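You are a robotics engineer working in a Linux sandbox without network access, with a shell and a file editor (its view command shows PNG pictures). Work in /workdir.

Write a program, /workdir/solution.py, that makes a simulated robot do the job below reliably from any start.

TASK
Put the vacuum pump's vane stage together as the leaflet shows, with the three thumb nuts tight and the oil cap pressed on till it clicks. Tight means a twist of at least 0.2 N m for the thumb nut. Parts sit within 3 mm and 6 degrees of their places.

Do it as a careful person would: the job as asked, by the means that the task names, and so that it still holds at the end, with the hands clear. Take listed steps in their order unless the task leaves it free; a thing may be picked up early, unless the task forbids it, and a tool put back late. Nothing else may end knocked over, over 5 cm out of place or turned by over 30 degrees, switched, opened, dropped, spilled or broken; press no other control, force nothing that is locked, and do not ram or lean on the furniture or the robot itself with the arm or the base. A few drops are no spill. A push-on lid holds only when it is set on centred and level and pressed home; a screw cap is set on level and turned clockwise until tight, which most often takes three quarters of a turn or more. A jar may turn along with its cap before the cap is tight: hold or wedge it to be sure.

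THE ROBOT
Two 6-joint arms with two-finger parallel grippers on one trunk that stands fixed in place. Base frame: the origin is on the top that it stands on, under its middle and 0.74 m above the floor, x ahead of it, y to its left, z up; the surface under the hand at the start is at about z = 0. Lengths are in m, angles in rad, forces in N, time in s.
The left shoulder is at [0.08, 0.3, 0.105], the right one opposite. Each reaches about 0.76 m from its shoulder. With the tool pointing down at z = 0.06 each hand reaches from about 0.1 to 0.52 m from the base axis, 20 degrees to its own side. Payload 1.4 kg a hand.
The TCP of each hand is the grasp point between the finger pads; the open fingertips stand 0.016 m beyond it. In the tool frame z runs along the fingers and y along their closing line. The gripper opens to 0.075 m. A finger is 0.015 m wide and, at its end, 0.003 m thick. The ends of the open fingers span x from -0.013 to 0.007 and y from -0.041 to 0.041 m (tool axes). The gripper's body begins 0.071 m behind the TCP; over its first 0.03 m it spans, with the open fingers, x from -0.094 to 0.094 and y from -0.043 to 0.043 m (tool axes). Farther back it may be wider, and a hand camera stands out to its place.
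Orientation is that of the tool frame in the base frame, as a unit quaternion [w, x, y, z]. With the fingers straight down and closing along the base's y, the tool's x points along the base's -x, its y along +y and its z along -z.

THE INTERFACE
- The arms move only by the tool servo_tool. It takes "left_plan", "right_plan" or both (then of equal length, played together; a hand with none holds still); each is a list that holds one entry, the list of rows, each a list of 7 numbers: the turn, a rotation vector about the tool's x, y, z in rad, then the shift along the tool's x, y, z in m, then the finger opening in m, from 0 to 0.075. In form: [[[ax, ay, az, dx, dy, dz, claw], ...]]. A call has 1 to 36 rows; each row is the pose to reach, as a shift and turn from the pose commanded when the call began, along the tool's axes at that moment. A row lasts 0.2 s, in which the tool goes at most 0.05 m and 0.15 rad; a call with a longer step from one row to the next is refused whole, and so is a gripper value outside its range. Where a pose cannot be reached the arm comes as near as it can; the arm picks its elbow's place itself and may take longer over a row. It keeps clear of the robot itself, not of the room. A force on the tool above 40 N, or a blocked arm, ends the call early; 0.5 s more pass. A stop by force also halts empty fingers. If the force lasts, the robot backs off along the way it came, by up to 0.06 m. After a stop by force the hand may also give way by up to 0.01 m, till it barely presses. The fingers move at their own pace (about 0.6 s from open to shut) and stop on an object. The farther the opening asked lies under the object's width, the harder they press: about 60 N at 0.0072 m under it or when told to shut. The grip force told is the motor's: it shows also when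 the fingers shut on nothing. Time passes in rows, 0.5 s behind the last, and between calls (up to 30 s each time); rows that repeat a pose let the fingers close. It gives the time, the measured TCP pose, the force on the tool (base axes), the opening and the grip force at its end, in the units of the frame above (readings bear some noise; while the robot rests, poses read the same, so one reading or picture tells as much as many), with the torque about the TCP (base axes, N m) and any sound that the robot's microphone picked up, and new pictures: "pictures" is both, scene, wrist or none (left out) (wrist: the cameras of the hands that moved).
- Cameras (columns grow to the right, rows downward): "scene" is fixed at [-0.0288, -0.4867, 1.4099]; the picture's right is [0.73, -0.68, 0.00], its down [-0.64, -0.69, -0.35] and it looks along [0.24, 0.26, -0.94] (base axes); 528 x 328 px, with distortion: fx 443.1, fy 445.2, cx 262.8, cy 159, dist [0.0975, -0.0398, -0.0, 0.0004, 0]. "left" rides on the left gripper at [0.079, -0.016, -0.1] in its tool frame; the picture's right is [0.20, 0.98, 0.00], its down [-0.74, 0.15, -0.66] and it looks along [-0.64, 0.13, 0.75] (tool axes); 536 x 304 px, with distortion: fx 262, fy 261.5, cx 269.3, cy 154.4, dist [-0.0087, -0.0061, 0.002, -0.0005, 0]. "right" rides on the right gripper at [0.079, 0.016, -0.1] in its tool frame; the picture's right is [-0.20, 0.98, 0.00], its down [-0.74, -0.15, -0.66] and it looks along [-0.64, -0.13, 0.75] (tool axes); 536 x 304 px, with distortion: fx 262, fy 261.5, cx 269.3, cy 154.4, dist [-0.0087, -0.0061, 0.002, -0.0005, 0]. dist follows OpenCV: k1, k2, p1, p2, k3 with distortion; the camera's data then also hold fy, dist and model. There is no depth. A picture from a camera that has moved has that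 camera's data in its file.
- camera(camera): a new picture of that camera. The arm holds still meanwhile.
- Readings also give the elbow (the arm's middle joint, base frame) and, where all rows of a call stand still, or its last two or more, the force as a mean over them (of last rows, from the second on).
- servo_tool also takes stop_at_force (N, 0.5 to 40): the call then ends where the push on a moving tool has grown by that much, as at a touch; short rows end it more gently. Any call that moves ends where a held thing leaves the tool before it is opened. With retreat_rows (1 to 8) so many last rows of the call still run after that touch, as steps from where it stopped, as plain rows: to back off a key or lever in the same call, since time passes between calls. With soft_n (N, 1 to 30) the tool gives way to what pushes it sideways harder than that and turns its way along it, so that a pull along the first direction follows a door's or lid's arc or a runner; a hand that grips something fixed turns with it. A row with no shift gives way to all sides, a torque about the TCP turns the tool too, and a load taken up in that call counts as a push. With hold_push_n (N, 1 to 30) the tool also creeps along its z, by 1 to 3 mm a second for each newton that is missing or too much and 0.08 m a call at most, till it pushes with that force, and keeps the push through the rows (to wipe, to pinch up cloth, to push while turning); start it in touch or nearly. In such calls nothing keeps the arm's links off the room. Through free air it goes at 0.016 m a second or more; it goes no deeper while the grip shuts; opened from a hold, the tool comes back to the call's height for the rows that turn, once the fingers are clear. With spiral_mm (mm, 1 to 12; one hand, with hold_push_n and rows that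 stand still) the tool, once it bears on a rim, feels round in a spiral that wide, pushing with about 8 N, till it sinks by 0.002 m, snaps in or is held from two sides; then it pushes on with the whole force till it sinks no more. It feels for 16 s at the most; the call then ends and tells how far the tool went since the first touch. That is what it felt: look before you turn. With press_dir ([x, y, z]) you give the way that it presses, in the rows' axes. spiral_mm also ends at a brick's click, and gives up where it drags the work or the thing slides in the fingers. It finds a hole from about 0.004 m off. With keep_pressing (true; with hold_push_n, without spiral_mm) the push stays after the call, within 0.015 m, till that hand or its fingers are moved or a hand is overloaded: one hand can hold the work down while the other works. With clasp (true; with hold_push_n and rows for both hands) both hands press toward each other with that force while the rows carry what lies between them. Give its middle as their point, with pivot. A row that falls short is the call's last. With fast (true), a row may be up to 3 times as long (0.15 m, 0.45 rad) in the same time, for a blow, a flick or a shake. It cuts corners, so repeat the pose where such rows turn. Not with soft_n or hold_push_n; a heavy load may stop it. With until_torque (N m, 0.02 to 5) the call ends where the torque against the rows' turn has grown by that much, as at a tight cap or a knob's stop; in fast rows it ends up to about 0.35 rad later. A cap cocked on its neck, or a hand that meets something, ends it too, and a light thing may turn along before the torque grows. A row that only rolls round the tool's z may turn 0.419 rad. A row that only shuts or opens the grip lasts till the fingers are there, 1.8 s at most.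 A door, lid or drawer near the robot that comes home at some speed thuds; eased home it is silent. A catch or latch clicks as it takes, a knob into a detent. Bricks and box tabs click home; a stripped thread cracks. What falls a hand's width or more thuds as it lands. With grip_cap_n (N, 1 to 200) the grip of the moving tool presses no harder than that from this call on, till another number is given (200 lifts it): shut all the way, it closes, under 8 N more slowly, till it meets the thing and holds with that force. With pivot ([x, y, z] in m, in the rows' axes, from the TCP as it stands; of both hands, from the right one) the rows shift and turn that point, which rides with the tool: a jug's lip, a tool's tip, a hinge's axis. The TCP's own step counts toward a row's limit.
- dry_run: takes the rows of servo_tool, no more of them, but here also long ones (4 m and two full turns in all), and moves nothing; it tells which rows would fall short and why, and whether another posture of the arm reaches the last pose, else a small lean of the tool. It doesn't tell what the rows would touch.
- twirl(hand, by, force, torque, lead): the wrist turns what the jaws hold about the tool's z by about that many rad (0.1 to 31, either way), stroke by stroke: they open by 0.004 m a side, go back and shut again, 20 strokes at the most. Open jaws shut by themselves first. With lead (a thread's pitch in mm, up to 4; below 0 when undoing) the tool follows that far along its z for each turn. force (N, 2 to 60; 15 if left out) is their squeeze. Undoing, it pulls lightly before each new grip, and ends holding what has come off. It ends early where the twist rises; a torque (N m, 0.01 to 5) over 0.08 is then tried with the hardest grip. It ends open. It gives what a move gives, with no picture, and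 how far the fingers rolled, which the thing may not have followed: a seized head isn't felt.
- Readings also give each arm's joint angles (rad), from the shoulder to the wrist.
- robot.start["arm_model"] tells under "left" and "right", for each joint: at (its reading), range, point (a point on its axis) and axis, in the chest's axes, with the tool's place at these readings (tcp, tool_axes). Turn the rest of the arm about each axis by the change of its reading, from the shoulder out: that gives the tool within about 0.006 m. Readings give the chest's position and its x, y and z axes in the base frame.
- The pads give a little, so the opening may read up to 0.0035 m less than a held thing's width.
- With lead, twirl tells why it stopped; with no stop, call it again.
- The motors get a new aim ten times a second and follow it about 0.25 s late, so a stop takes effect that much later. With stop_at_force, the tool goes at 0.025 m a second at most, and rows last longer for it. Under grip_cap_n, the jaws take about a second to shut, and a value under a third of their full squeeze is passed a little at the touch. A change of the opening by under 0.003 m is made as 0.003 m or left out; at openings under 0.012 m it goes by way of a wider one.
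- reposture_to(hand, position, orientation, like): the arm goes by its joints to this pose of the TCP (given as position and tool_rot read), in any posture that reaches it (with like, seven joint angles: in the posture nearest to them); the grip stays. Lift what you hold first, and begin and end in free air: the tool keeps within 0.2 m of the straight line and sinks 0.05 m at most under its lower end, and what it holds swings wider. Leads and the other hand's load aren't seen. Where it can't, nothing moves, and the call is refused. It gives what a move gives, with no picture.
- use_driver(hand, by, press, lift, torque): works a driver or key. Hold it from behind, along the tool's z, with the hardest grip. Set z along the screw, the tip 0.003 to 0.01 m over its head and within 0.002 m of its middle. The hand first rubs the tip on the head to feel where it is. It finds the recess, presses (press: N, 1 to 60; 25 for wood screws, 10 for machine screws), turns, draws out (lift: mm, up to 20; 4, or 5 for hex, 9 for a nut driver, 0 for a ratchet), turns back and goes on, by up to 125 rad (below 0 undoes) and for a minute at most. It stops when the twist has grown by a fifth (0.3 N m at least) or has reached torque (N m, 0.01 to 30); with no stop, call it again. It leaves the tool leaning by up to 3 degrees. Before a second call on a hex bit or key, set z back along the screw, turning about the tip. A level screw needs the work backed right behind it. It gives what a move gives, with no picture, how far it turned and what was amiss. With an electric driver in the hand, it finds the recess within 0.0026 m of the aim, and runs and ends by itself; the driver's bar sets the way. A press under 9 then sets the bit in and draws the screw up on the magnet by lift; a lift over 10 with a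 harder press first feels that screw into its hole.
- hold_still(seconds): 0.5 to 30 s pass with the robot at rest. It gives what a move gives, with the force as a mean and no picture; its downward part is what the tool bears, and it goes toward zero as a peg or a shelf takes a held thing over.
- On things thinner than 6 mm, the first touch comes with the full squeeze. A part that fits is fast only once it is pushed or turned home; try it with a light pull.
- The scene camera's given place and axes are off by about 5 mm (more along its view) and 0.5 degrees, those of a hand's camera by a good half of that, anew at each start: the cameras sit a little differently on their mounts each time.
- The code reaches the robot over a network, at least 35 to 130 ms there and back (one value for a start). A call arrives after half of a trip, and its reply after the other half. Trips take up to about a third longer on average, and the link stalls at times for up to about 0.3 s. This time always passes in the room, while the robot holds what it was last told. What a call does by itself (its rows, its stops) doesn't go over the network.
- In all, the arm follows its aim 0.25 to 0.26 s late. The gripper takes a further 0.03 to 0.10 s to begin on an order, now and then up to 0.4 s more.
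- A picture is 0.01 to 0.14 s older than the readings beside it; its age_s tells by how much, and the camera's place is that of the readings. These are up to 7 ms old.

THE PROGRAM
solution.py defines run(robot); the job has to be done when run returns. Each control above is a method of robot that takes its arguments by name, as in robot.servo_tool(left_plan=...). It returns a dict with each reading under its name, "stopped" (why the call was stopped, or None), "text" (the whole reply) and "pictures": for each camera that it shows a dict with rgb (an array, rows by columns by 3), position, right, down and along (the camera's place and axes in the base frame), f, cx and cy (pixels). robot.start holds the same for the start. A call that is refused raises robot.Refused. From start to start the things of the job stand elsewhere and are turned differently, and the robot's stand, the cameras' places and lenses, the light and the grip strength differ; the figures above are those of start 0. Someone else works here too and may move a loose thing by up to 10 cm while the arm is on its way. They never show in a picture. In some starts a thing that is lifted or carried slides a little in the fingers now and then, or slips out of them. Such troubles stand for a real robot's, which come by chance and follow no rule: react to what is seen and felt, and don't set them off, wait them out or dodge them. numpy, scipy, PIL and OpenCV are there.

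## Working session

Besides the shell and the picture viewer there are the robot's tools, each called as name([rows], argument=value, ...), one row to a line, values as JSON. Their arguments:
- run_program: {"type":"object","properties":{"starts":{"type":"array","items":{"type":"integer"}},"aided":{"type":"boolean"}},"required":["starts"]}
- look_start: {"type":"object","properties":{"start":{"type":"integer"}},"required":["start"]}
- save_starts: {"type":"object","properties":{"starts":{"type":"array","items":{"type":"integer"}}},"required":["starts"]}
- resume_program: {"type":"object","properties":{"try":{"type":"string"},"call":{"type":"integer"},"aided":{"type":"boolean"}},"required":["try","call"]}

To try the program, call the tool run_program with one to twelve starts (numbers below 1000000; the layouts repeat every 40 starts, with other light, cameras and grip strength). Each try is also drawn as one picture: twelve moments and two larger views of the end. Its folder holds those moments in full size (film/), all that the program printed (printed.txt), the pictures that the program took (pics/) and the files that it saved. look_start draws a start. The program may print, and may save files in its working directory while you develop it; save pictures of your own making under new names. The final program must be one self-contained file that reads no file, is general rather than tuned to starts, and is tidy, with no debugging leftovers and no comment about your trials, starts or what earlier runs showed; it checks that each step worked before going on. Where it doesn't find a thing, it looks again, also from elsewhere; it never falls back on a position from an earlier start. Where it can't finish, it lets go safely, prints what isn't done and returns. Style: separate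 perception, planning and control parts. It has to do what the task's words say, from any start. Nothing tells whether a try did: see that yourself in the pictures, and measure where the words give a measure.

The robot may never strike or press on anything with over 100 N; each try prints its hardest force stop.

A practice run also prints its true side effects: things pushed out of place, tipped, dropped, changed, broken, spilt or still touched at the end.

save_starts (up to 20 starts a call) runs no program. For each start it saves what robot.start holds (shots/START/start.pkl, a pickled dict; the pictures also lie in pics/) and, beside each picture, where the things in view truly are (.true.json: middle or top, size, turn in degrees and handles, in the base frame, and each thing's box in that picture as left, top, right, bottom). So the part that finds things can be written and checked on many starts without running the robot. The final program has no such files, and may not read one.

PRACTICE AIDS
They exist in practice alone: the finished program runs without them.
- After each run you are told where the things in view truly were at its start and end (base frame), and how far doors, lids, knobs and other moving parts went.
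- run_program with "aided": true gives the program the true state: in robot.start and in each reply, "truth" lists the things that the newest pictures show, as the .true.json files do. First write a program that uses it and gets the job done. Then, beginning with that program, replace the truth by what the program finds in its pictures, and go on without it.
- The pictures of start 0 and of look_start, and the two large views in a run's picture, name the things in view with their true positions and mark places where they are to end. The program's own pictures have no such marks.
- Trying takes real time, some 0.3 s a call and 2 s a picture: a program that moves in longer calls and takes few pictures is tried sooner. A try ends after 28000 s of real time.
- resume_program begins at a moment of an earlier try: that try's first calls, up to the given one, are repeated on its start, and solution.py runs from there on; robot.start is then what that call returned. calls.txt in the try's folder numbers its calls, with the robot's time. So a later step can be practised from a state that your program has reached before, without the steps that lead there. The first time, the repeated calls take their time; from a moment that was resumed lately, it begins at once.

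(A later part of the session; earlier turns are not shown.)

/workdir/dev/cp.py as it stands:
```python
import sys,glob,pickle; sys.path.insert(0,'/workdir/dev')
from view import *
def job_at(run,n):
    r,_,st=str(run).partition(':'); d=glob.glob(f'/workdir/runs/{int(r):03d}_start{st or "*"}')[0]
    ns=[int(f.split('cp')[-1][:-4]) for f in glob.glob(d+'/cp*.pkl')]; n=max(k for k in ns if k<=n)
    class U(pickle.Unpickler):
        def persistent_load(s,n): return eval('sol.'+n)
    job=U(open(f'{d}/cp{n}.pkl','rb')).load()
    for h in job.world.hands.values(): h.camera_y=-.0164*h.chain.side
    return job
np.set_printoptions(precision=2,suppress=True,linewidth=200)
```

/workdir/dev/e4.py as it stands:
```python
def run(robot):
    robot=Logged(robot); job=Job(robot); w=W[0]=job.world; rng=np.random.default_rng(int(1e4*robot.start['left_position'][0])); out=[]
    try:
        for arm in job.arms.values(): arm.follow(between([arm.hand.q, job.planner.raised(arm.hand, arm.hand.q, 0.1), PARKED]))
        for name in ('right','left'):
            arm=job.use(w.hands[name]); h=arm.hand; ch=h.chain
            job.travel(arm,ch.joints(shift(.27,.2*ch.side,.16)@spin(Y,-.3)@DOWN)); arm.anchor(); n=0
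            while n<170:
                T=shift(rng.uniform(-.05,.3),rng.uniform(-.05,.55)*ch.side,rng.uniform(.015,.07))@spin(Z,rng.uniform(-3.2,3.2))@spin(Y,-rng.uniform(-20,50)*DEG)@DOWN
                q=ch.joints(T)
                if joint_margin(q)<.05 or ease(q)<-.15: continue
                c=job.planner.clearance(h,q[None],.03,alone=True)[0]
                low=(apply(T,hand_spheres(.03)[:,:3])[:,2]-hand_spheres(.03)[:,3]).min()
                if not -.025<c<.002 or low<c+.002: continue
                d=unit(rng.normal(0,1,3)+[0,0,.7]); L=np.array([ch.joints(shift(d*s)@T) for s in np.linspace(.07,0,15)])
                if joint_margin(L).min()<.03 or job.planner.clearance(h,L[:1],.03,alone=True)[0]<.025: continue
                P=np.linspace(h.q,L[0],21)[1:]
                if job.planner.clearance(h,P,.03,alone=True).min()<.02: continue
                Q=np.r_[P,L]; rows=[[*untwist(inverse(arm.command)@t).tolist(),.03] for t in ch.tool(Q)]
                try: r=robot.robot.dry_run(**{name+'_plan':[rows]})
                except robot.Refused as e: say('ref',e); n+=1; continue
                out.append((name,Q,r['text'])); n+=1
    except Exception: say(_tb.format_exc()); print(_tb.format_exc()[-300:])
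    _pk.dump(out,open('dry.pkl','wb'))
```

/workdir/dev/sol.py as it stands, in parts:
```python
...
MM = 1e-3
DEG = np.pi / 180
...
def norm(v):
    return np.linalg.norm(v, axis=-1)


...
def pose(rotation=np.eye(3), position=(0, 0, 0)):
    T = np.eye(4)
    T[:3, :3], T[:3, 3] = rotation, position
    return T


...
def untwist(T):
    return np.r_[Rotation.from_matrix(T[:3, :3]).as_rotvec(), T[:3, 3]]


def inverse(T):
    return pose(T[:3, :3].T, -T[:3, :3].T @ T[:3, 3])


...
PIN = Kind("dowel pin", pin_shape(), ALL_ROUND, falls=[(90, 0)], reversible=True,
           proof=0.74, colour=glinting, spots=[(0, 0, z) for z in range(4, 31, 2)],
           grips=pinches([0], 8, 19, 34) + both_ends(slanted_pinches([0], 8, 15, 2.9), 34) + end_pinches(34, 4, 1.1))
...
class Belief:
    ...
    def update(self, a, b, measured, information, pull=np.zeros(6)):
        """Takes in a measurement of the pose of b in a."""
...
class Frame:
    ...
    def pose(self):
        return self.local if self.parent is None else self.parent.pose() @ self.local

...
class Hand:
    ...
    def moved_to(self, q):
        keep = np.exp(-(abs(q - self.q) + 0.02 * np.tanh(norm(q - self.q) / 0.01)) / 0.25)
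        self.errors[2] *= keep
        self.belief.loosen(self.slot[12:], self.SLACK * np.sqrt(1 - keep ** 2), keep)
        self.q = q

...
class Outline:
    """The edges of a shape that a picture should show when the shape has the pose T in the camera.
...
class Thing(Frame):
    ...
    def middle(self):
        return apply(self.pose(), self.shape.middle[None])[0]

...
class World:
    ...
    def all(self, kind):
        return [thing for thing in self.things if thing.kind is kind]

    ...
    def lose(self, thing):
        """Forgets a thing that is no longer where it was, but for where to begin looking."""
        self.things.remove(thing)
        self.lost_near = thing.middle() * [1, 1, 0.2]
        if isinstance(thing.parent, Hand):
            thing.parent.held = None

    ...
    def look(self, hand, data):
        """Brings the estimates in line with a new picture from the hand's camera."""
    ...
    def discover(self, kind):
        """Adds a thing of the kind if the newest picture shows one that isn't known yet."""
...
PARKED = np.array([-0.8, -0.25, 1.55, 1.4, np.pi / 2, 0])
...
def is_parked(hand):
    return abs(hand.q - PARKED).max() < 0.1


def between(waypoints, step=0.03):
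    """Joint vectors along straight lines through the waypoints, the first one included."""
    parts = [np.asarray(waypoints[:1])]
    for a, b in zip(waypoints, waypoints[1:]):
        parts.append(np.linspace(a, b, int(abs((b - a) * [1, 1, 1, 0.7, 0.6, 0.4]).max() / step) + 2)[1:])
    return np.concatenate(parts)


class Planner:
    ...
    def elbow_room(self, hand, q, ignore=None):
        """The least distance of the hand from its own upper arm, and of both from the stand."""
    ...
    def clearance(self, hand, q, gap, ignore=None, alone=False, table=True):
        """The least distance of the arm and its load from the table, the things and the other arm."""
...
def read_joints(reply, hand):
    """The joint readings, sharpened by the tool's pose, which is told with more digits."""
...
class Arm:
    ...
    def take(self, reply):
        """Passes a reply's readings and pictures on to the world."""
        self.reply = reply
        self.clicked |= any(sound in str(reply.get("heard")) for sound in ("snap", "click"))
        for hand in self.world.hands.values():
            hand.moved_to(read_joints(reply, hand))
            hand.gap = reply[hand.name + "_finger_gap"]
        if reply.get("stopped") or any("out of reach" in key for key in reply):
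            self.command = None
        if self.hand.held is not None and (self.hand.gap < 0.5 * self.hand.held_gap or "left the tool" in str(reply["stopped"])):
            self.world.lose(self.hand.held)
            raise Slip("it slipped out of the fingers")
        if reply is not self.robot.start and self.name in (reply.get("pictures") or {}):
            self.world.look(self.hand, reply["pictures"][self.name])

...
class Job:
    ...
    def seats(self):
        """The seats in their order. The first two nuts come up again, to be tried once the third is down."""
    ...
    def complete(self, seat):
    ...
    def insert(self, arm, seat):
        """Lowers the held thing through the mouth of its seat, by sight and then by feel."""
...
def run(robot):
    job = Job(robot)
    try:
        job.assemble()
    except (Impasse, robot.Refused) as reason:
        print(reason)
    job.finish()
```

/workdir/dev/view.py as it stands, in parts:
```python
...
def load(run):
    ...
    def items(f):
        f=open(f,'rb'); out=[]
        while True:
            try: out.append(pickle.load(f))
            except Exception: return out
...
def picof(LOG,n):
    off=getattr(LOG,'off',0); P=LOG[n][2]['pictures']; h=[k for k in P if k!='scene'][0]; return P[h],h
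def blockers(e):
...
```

View /workdir/tmp/a.png

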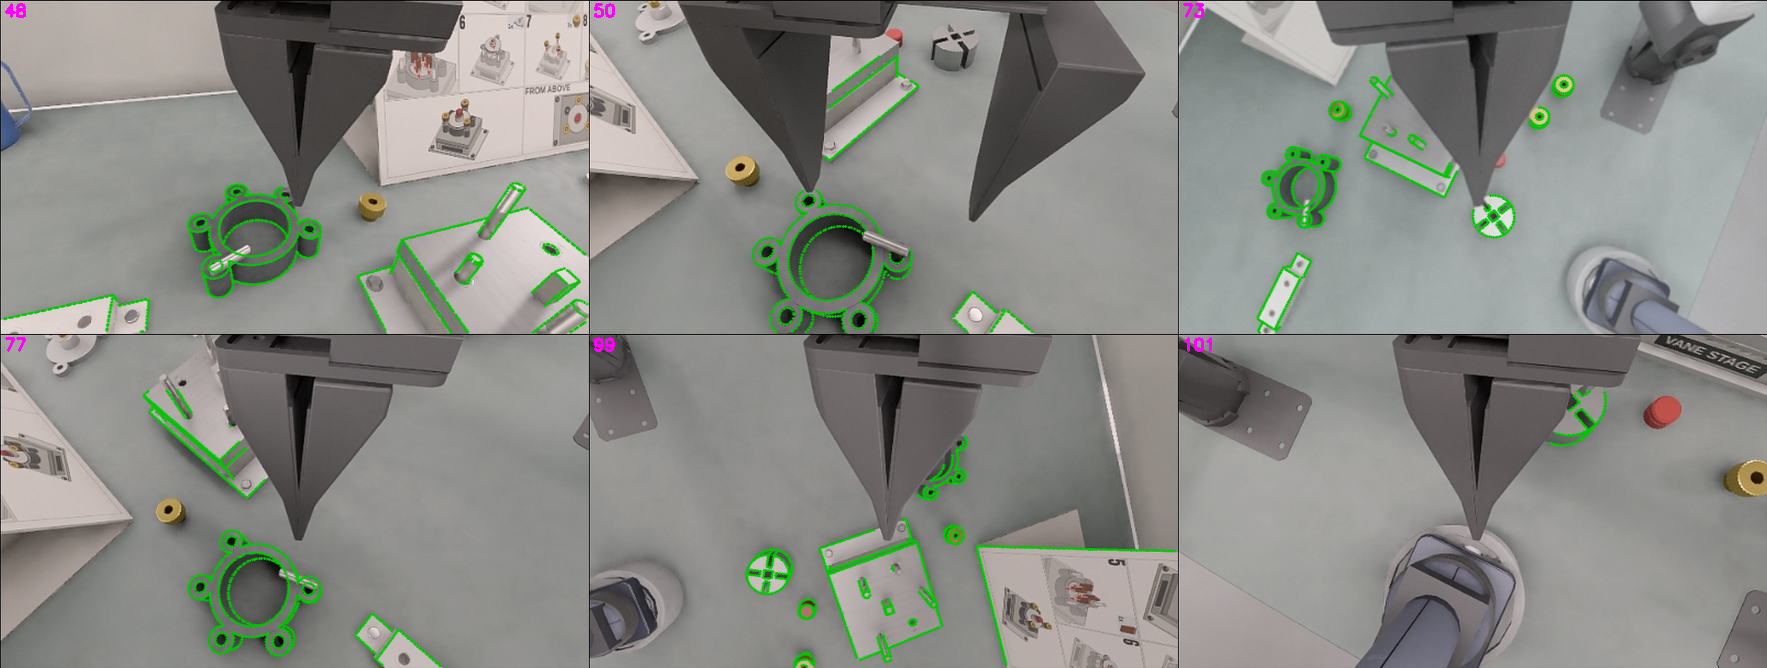

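```bash
cd /workdir && cat > tmp/r1.py <<'EOF'
import sys,time; sys.path.insert(0,'/workdir/dev')
from cp import *
LOG,EV=load('39:64'); job=job_at('39:64',43); w=job.world
def feed(n):
    r=LOG[n][2]
    if not isinstance(r,dict) or 'left_position' not in r: return
    for h in w.hands.values(): h.moved_to(read_joints(r,h)); h.gap=r[h.name+'_finger_gap']
    for name,p in (r.get('pictures') or {}).items():
        if name!='scene': w.look(w.hands[name],p)
t,=[t for t in w.all(PIN) if not t.fitted]; w.lose(t)
for n in range(43,49): feed(n)
t=w.discover(PIN); print(t.middle()*1e3)
fs=sol.fit_shape
def spy(pic,shape,T,cov,b=()):
    f=fs(pic,shape,T,cov,b)
    if shape is PIN.shape: print('fit',np.sqrt(np.diag(cov))/np.repeat([DEG,MM],3),norm(T[:3,3]),Outline(pic,shape,T,b).length,Outline(pic,shape,T).length,f and (f.support,f.length,untwist(inverse(T)@f.T)/np.repeat([DEG,MM],3)))
    return f
sol.fit_shape=spy
feed(49); feed(50); print(t.seen,t.middle()*1e3, norm(t.pose()[:3,3]-w.hands['left'].camera.pose()[:3,3]))
EOF
python tmp/r1.py
```

```text
Traceback (most recent call last):
  File "/workdir/tmp/r1.py", line 12, in <module>
    t=w.discover(PIN); print(t.middle()*1e3)
                             ^^^^^^^^
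AttributeError: 'NoneType' object has no attribute 'middle'
```

```bash
cd /workdir && cat > dev/replay.py <<'EOF'
from cp import *
class End(Exception): pass
class Replay:
    class Refused(Exception): pass
    def __init__(s,LOG,n,last): s.LOG,s.n,s.last,s.start=LOG,n,last,None
    def __getattr__(s,name):
        def call(**k):
            s.n+=1
            while s.LOG[s.n][0]=='camera': s.n+=1
            if s.n>s.last: raise End
            assert s.LOG[s.n][0]==name,(s.n,name,s.LOG[s.n][0])
            if isinstance(s.LOG[s.n][2],str): raise s.Refused(s.LOG[s.n][2])
            return s.LOG[s.n][2]
        return call
def replay(run,n,last,hook=None):
    LOG,EV=load(run); r,_,st=run.partition(':'); d=glob.glob(f'/workdir/runs/{int(r):03d}_start{st}')[0]
    n=max(k for k in [int(f.split('cp')[-1][:-4]) for f in glob.glob(d+'/cp*.pkl')] if k<=n)
    job=job_at(run,n); robot=Replay(LOG,n,last)
    for a in job.arms.values(): a.robot=robot
    if hook: hook(job,robot)
    try:
        for k,seat in enumerate(job.seats()):
            if k<len(job.log): seat.__dict__.update(job.log[k].__dict__); continue
            job.complete(seat)
    except (End,Impasse): pass
    return job
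EOF
cat > tmp/r1.py <<'EOF'
import sys,time; sys.path.insert(0,'/workdir/dev')
from replay import *
def hook(job,robot):
    fs=sol.fit_shape
    def spy(pic,shape,T,cov,b=()):
        f=fs(pic,shape,T,cov,b)
        if shape is PIN.shape and robot.n==50: print(robot.n,'fit',np.sqrt(np.diag(cov))/np.repeat([DEG,MM],3),norm(T[:3,3]),Outline(pic,shape,T,b).length,Outline(pic,shape,T).length,f and (f.support,f.length,untwist(inverse(T)@f.T)/np.repeat([DEG,MM],3)))
        return f
    sol.fit_shape=spy
    sol.trace=lambda w,*a: w in('found','phantom','TROUBLE') and print(robot.n,w,*a)
job=replay('39:64',43,112,hook)
for h in job.world.hands.values(): print(h.name,h.q,h.pose()[:3,3]*1e3,job.planner.elbow_room(h,h.q[None]),job.planner.clearance(h,h.q[None],h.gap))
print([(t.name,(t.middle()*1e3).round()) for t in job.world.all(PIN)])
import pickle
h=[h for h in job.world.hands.values() if not is_parked(h)][0]; p=job.planner
path=between([h.q,PARKED]); print(p.elbow_room(h,path)[::4]*1e3,p.clearance(h,path,h.gap)[::4]*1e3)
EOF
python tmp/r1.py 2>&1 | cut -c1-220
```

```text
dowel pin: it slipped out of the fingers
42 TROUBLE it slipped out of the fingers
48 found dowel pin 0.84 68 [393.9  77.5  32. ] [-0.35  0.94  0.01] -159
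50 fit [10.8   7.29 14.14  3.91  5.68  2.3 ] 0.21334050493342574 124.0 128.0 (np.float64(0.5072681324974343), 34.0, array([ 2.19, -0.72, -3.51, -2.93, -3.7 , -1.24]))
50 phantom
67 found dowel pin 0.83 56 [361.6 -37.7  11.5] [0. 1. 0.] 180
69 phantom
73 found dowel pin 0.76 46 [394.4  79.3  31.3] [-0.26  0.97 -0.05] -165
77 found dowel pin 0.93 38 [ 359.8 -170.1   11. ] [-0.03 -1.   -0.03] -2
77 phantom
83 found dowel pin 0.85 34 [384.2 222.1  21.5] [-0.01 -0.    1.  ] -2
91 found dowel pin 0.74 56 [172.9 -21.6  32.2] [-0.88  0.48  0.02] -119
99 found dowel pin 1.01 74 [ 7.6 -6.7  3.9] [-0.1  1.  -0. ] -174
101 found dowel pin 0.76 102 [-1.9 -8.5  3.9] [-0.02 -1.    0.  ] -1
103 phantom
dowel pin: there is no free way for the arm
106 TROUBLE there is no free way for the arm
dowel pin: there is no free way for the arm
109 TROUBLE there is no free way for the arm
dowel pin: there is no free way for the arm
111 TROUBLE there is no free way for the arm
dowel pin: there is no free way for the arm
112 TROUBLE there is no free way for the arm
dowel pin: there is no free way for the arm
112 TROUBLE there is no free way for the arm
dowel pin: there is no free way for the arm
112 TROUBLE there is no free way for the arm
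dowel pin: there is no free way for the arm
112 TROUBLE there is no free way for the arm
dowel pin: there is no free way for the arm
112 TROUBLE there is no free way for the arm
dowel pin: there is no free way for the arm
112 TROUBLE there is no free way for the arm
dowel pin: there is no free way for the arm
112 TROUBLE there is no free way for the arm
dowel pin: there is no free way for the arm
112 TROUBLE there is no free way for the arm
left [ 2.29 -0.2   1.6   1.5   2.21  1.17] [-51.03  75.72 239.22] [0.03] [0.22]
right [-0.81 -0.25  1.55  1.4   1.56 -0.  ] [ 216.86 -473.    247.76] [0.08] [0.23]
[('dowel pin', array([324., -64.,  57.]))]
[ 26.04   6.81 -22.97 -34.17 -21.44  -5.18  12.61  37.3   63.98  81.02  93.9  109.83 124.55 120.52 116.6  112.8  109.14 105.64 102.19  98.86  95.78  92.98  90.49  88.33  86.54  85.14  84.15] [224.64 219.67 201.95 188.59 
```

```bash
cd /workdir && wc -l src/*.py && cat src/35_world.py
```

```text
    28 src/00_head.py
     2 src/01_trace.py
   135 src/10_geometry.py
   289 src/20_shapes.py
   136 src/25_kinds.py
   373 src/30_perception.py
   271 src/35_world.py
   334 src/50_planning.py
   225 src/60_control.py
   467 src/70_job.py
  2260 total
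def in_work_area(points):
    """Whether an arm can get to a thing there."""
    return (np.hypot(points[:, 0] - 0.06, abs(points[:, 1]) - 0.3) < 0.66) & (points[:, 0] > -0.05) & (points[:, 0] < 0.65)


class Thing(Frame):
    """A thing of the job. Its parent is the hand that holds it, the thing it sits in, or None."""

    def __init__(self, belief, kind, parent, local, sigma):
        super().__init__(belief, parent, local, sigma)
        self.kind, self.shape, self.name = kind, kind.shape, kind.name
        self.seen = None  # in the newest picture: True, False (missing) or None (out of sight)
        self.fitted = False
        self.barred = {}  # for each hand, the grips that have not worked where it is now
        self.misses = 0  # how often the fingers have come down on it there in vain

    def is_small_and_loose(self):
        return self.parent is None and self.shape.radius < 0.04

    def bar(self, hand, k):
        """Rules out a grip, and those that are much like it."""
        alike = np.linalg.norm(self.kind.grips - self.kind.grips[k], axis=(1, 2)) < 0.15
        self.barred[hand] = self.barred.get(hand, False) | alike & (self.kind.asides == self.kind.asides[k])

    def middle(self):
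        return apply(self.pose(), self.shape.middle[None])[0]

    def jolt(self):
        """The covariance of what a push or a slide may do to the pose between two pictures."""
        if isinstance(self.parent, Hand):
            from_pads = adjoint(inverse(self.local) @ shift(0, 0, 0.008))
            return from_pads @ np.diag(np.square([0.01, 0.07, 0.02, 1.5 * MM, 0.15 * MM, 2 * MM])) @ from_pads.T
        if self.parent is None and len(self.kind.grips):
            return level(self.pose(), spread(0.1, 4, 2.5, 0.1))
        return np.diag(spread(1, 2, 1, 1) ** 2)


class World:
    """Both hands and all things found so far."""

    def __init__(self):
        self.belief = Belief()
        self.hands = {name: Hand(self.belief, name) for name in ("left", "right")}
        self.things, self.picture, self.viewer = [], None, None
        self.lost_near, self.picked_from = None, {}

    def add(self, kind, local, sigma, parent=None):
        self.things.append(Thing(self.belief, kind, parent, local, sigma))
        return self.things[-1]

    def all(self, kind):
        return [thing for thing in self.things if thing.kind is kind]

    def distance(self, points, but=None, size=0.0):
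        """How far each point is from the nearest known thing that is bigger than a size."""
        return np.min([np.ones(len(points))] + [thing.shape.distance(apply(inverse(thing.pose()), points)) for thing in self.things
                                                if thing is not but and thing.shape.radius > size], axis=0)

    def nip(self, hand, thing, point, sigma):
        """Notes that the pads hold the thing, and have drawn a point of it to their middle."""
        self.picked_from[thing.kind] = [thing.pose()]
        thing.barred, thing.misses, thing.fitted = {}, 0, False
        local = inverse(hand.pose()) @ thing.pose()
        thing.put(hand, shift(-apply(local, point[None])[0] * Y) @ local, sigma)
        hand.held, hand.held_gap = thing, hand.gap

    def grasp(self, hand, thing, k):
        """Notes that the pads hold the thing in one of its proper grips, and have squared it up."""
        grip = thing.kind.grips[k]
        closing, point = grip[:3, 1], grip[:3, 3]
        self.nip(hand, thing, point, spread(1.2, 3, 0.7 + 20 * thing.shape.radius, 0.5))
        rows = np.array([np.r_[np.cross(point, closing), closing] / (0.15 * MM),
                         np.r_[np.cross(Z, closing), 0, 0, 0] / (0.3 * DEG)])
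        self.belief.update(hand, thing, inverse(grip), rows.T @ rows)

    def release(self, hand, thing, parent, local, sigma):
        """Notes where a thing has been let go, or has slipped out."""
        thing.put(parent, local, sigma)
        hand.held = None
        if thing not in self.things:
            self.things.append(thing)

    def lose(self, thing):
        """Forgets a thing that is no longer where it was, but for where to begin looking."""
        self.things.remove(thing)
        self.lost_near = thing.middle() * [1, 1, 0.2]
        if isinstance(thing.parent, Hand):
            thing.parent.held = None

    def touch(self, thing, height):
        """Notes that a held thing stands on something at a height. A picture tells its distance poorly,
        so the estimate gives way along the line of sight."""
        T = thing.pose()
        ray = unit(T[:3, 3] - thing.parent.camera.pose()[:3, 3])
        slide = np.clip((height - T[2, 3]) / ray[2], -0.005, 0.005)
        thing.local = thing.local @ shift(T[:3, :3].T @ ray * slide * 0.7)

    def blockers(self, hand, thing=None):
        """What may hide the thing from the hand's camera, with the poses in that camera."""
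        into = inverse(hand.camera.pose())
        found = [(hand.fingers(), inverse(hand.camera.local))]
        for other in self.things:
            if other is not thing:
                if thing is not None:
                    a, b = (apply(into @ t.pose(), t.shape.middle[None])[0] for t in (thing, other))
                    if angle_between(a, b) > 1.3 * (thing.shape.radius / norm(a) + other.shape.radius / norm(b)):
                        continue
                found.append((other.shape, into @ other.pose()))
        return found

    def look(self, hand, data):
        """Brings the estimates in line with a new picture from the hand's camera."""
        self.picture, self.viewer = Picture(data, covered_rows=48), hand
        if hand.held is None and hand.gap > 0.014 and hand.finger_looks < 8:
            self.sight_fingers(hand)
        eye = hand.camera.pose()[:3, 3]
        for thing in sorted(self.things, key=lambda t: norm(t.pose()[:3, 3] - eye) / min(t.shape.radius, 0.1)):
            thing.seen = self.sight(hand, thing, overview=eye[2] > 0.33)

    def sight_fingers(self, hand):
        T, J = self.belief.relation(hand.camera, hand)
        fit = fit_shape(self.picture, hand.fingers(), T, 2 * J @ self.belief.cov @ J.T)
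        if fit and fit.support > 0.6:
            self.belief.update(hand.camera, hand, fit.T, 0.3 * fit.information, 0.3 * fit.pull)
            hand.finger_looks += 1

    def sight(self, hand, thing, overview):
        """Fits a known thing to the newest picture. Tells whether it is there; None if that doesn't show."""
        T, J = self.belief.relation(hand.camera, thing)
        cov = J @ self.belief.cov @ J.T
        doubt = np.sqrt(np.trace(cov[3:, 3:]))
        if overview:
            if thing.parent is not None or norm(T[:3, 3]) > 0.65 or doubt > 1.5 * thing.shape.radius:
                return None
        elif thing.kind is LEAFLET or norm(T[:3, 3]) > 0.22 + 3 * thing.shape.radius:
            return None
        blockers, jolt = self.blockers(hand, thing), thing.jolt()
        fit = fit_shape(self.picture, thing.shape, T, 2 * cov + 0.05 * jolt, blockers)
        if fit is None or fit.length < 30 + min(1.2 * thing.shape.radius / MM, 150):
            return None
        if fit.support < 0.7:
            moved = fit_shape(self.picture, thing.shape, T, 2 * cov + jolt, blockers)
            if moved and moved.support > fit.support + 0.05 + 6 / fit.length:
                fit = moved
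        trace("sight", hand, thing, fit, T, cov)
        if fit.support < (0.7 if doubt > 0.01 else 0.45):
            return False
        if fit.surprise(T, cov) > 25:
            if not len(thing.kind.grips):
                self.belief.loosen(hand.slot[12:], 2 * hand.SLACK)
            elif fit.support < 0.6 or fit.surprise(T, cov + 4 * jolt) > 25:
                return None
            else:
                size = next(s for s in (0.03, 0.1, 0.3, 1, 4) if s == 4 or fit.surprise(T, cov + s * jolt) < 10)
                self.belief.cov[np.ix_(thing.slot, thing.slot)] += size * jolt
        trust = 0.2 if overview else 1.0
        self.belief.update(hand.camera, thing, fit.T, trust * fit.information, trust * fit.pull)
        return True

    def shows_colour(self, thing, spots):
        """Whether the newest picture has the colour of a thing at some spots of it."""
        spots = apply(inverse(self.viewer.camera.pose()) @ thing.pose(), spots)
        return self.picture.shows(self.picture.project(spots)).all() and self.picture.shows_colour(thing.kind.colour, spots)

    def sort_ends(self, cap):
        """Turns the estimate of the cap end for end if its dark bore says so. Tells whether an end shows."""
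        T, middle = inverse(self.viewer.camera.pose()) @ cap.pose(), cap.shape.middle
        facing = unit(inverse(T)[:3, 3] - middle)[2]
        if abs(facing) < 0.45:
            return False
        rings = middle * (1 + np.sign(facing)) + spin(Z, ALL_ROUND * DEG)[:, :3, 0] * np.reshape([2.5 * MM, 8.5 * MM], (2, 1, 1))
        inner, outer = np.median(self.picture.sample(self.picture.rgb, self.picture.project(apply(T, rings)))[..., 0], axis=1)
        trace("cap end", round(facing, 2), round(inner), round(outer))
        if (inner < 0.7 * outer) != (facing < 0):
            cap.turn_by(shift(2 * middle) @ spin(X, np.pi))
        return True

    # ---- finding things. Once one has been lost, they may lie any way, and on top of others.

    def discover(self, kind):
        """Adds a thing of the kind if the newest picture shows one that isn't known yet."""
        camera, shape = self.viewer.camera.pose(), kind.shape
        blockers, fits = self.blockers(self.viewer), []
        tilt, yaw = (2.5, 3) if self.lost_near is None else (5, 6)
        streaks = lying_pins(self.picture, camera) if kind is PIN else []
        for k, T in enumerate(streaks + self.candidates(camera, kind)):
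            prior = inverse(camera) @ T
            ray = np.r_[0, 0, 0, unit(inverse(prior)[:3, 3])] * 0.012
            cov = level(T, spread(tilt, yaw, 2 + 10 * shape.radius, 0.1)) + np.outer(ray, ray)
            fit = fit_shape(self.picture, shape, prior, cov, blockers)
            if fit is not None and fit.length > 0.4 * Outline(self.picture, shape, fit.T).length:
                fit.support += 0.4 * (k < len(streaks))
                fits.append((fit, T))
        fits.sort(key=lambda f: 6 / f[0].length - f[0].support)
        rays = [apply(fit.T, shape.middle[None])[0] for fit, _ in fits]
        for k, (fit, T) in enumerate(fits):
            beaten = any(angle_between(better, rays[k]) * norm(better) < min(shape.radius, 0.04) for better in rays[:k])
            if not beaten and self.is_convincing(kind, fit) and not self.may_be_known(kind, rays[k]):
                return self.admit(kind, fit, T)
        return None

    def candidates(self, camera, kind):
        """Rough poses at which the newest picture may show a thing of the kind."""
        if kind is LEAFLET:
            places = np.mgrid[0.3:0.75:0.008, -0.7:0.7:0.008, 0:1].reshape(3, -1).T
            return scan(self.picture, camera, kind.shape, kind.rests[0], places, np.arange(-0.6, 0.6, 0.03), 8)
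        found, places = list(self.picked_from.get(kind, ())), self.resting_places(camera, kind)
        for rest in kind.rests[:1 if self.lost_near is None else None]:
            middles = apply(inverse(camera), places + apply(rest, kind.shape.middle[None]))
            likely = room_in_view(middles) > 0.005
            if len(kind.grips):
                likely[likely] = self.picture.shows_colour(kind.colour, middles[likely, None] + (kind.spots - kind.shape.middle) * rest[2, 2])
            if likely.any():
                found += scan(self.picture, camera, kind.shape, rest, places[likely], kind.yaws(rest), 8)
        return found

    def resting_places(self, camera, kind):
        """Free places near a camera on which a thing of the kind may rest."""
        table = np.mgrid[-0.15:0.72:0.004, -0.85:0.85:0.004, 0:1].reshape(3, -1).T
        seen = apply(inverse(camera), table)
        table = places = table[(room_in_view(seen) > -0.06) & (norm(seen) < min(0.64, 1.8 * camera[2, 3])) & in_work_area(table)]
        for thing in self.things if self.lost_near is not None else ():
            T = thing.pose()
            for solid in thing.shape.solids:
                top = solid.corners[:, 2].max() * Z
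                above = solid.distance(apply(inverse(T), table) * [1, 1, 0] + top) < 0.3 * kind.shape.radius
                places = np.r_[places, table[above] + T[2, 3] * Z + top]
        return places[self.distance(places + 3 * MM * Z, size=0.7 * kind.shape.radius) > 2 * MM]

    def is_convincing(self, kind, fit):
        if fit.support < kind.proof or self.picture.shows_colour(kind.colour, apply(fit.T, kind.spots)) == kind.plain:
            return False
        if kind is LEAFLET:
            return fit.length > 200 and np.linalg.eigvalsh(fit.information[3:5, 3:5]).min() > (2 * MM) ** -2
        T = self.viewer.camera.pose() @ fit.T
        middle = apply(T, kind.shape.middle[None])
        return (in_work_area(middle)[0] and self.distance(middle, size=0.7 * kind.shape.radius)[0] > (middle[0, 2] - kind.shape.lowest(T)) / 4
                and np.mean(room_in_view(apply(fit.T, kind.shape.corners)) > -0.008) > 0.85
                and fit.length > (0.8 if self.lost_near is None else 0.55) * Outline(self.picture, kind.shape, fit.T).length)

    def may_be_known(self, kind, middle):
        """Whether a known thing of the kind may have its middle there, in the frame of the camera."""
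        for thing in self.all(kind):
            T, J = self.belief.relation(self.viewer.camera, thing)
            J, miss = T[:3, :3] @ J[3:], middle - apply(T, kind.shape.middle[None])[0]
            cov = J @ self.belief.cov @ J.T + np.eye(3) * (4 * MM) ** 2 + np.outer(middle, middle) * 0.04 ** 2
            if miss @ np.linalg.solve(cov, miss) < 14:
                return True
        return False

    def admit(self, kind, fit, T):
        """Adds a thing that was fitted near the pose T. It rests on the table unless it touches another."""
        camera = self.viewer.camera
        if self.lost_near is not None and self.distance(apply(camera.pose() @ fit.T, kind.shape.skin)).min() < 0.003:
            thing = self.add(kind, T, spread(10, 10, 50, 5))
        else:
            yaw = 0.1 if len(kind.yaws(T)) == 1 else 20
            thing = self.add(kind, shift(0, 0, -kind.shape.lowest(T)) @ T, spread(0.05, yaw, 50, 0.2))
            if kind is ROTOR:  # on its rim, it may rest at any roll
                self.belief.loosen(thing.slot[2:3], 12 * DEG)
        self.belief.update(camera, thing, fit.T, 0.2 * fit.information, 0.2 * fit.pull)
        thing.seen = True
        trace("found", kind.name, round(fit.support, 2), round(fit.length), (thing.middle() / MM).round(1), thing.pose()[:3, 2].round(2), round(yaw_of(thing.pose()) / DEG))
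        for other in self.things[:-1]:
            if other.parent is None and other.shape.radius < 0.7 * kind.shape.radius and self.distance(other.middle()[None], but=other)[0] < 0:
                self.things.remove(other)  # it was only a part of this one
        if kind in CONTENTS:
            content, places = CONTENTS[kind]
            for place in places:
                self.add(content, shift(np.array(place) * MM), spread(0.7, 1, 0.4, 0.2), thing)
        return thing
```

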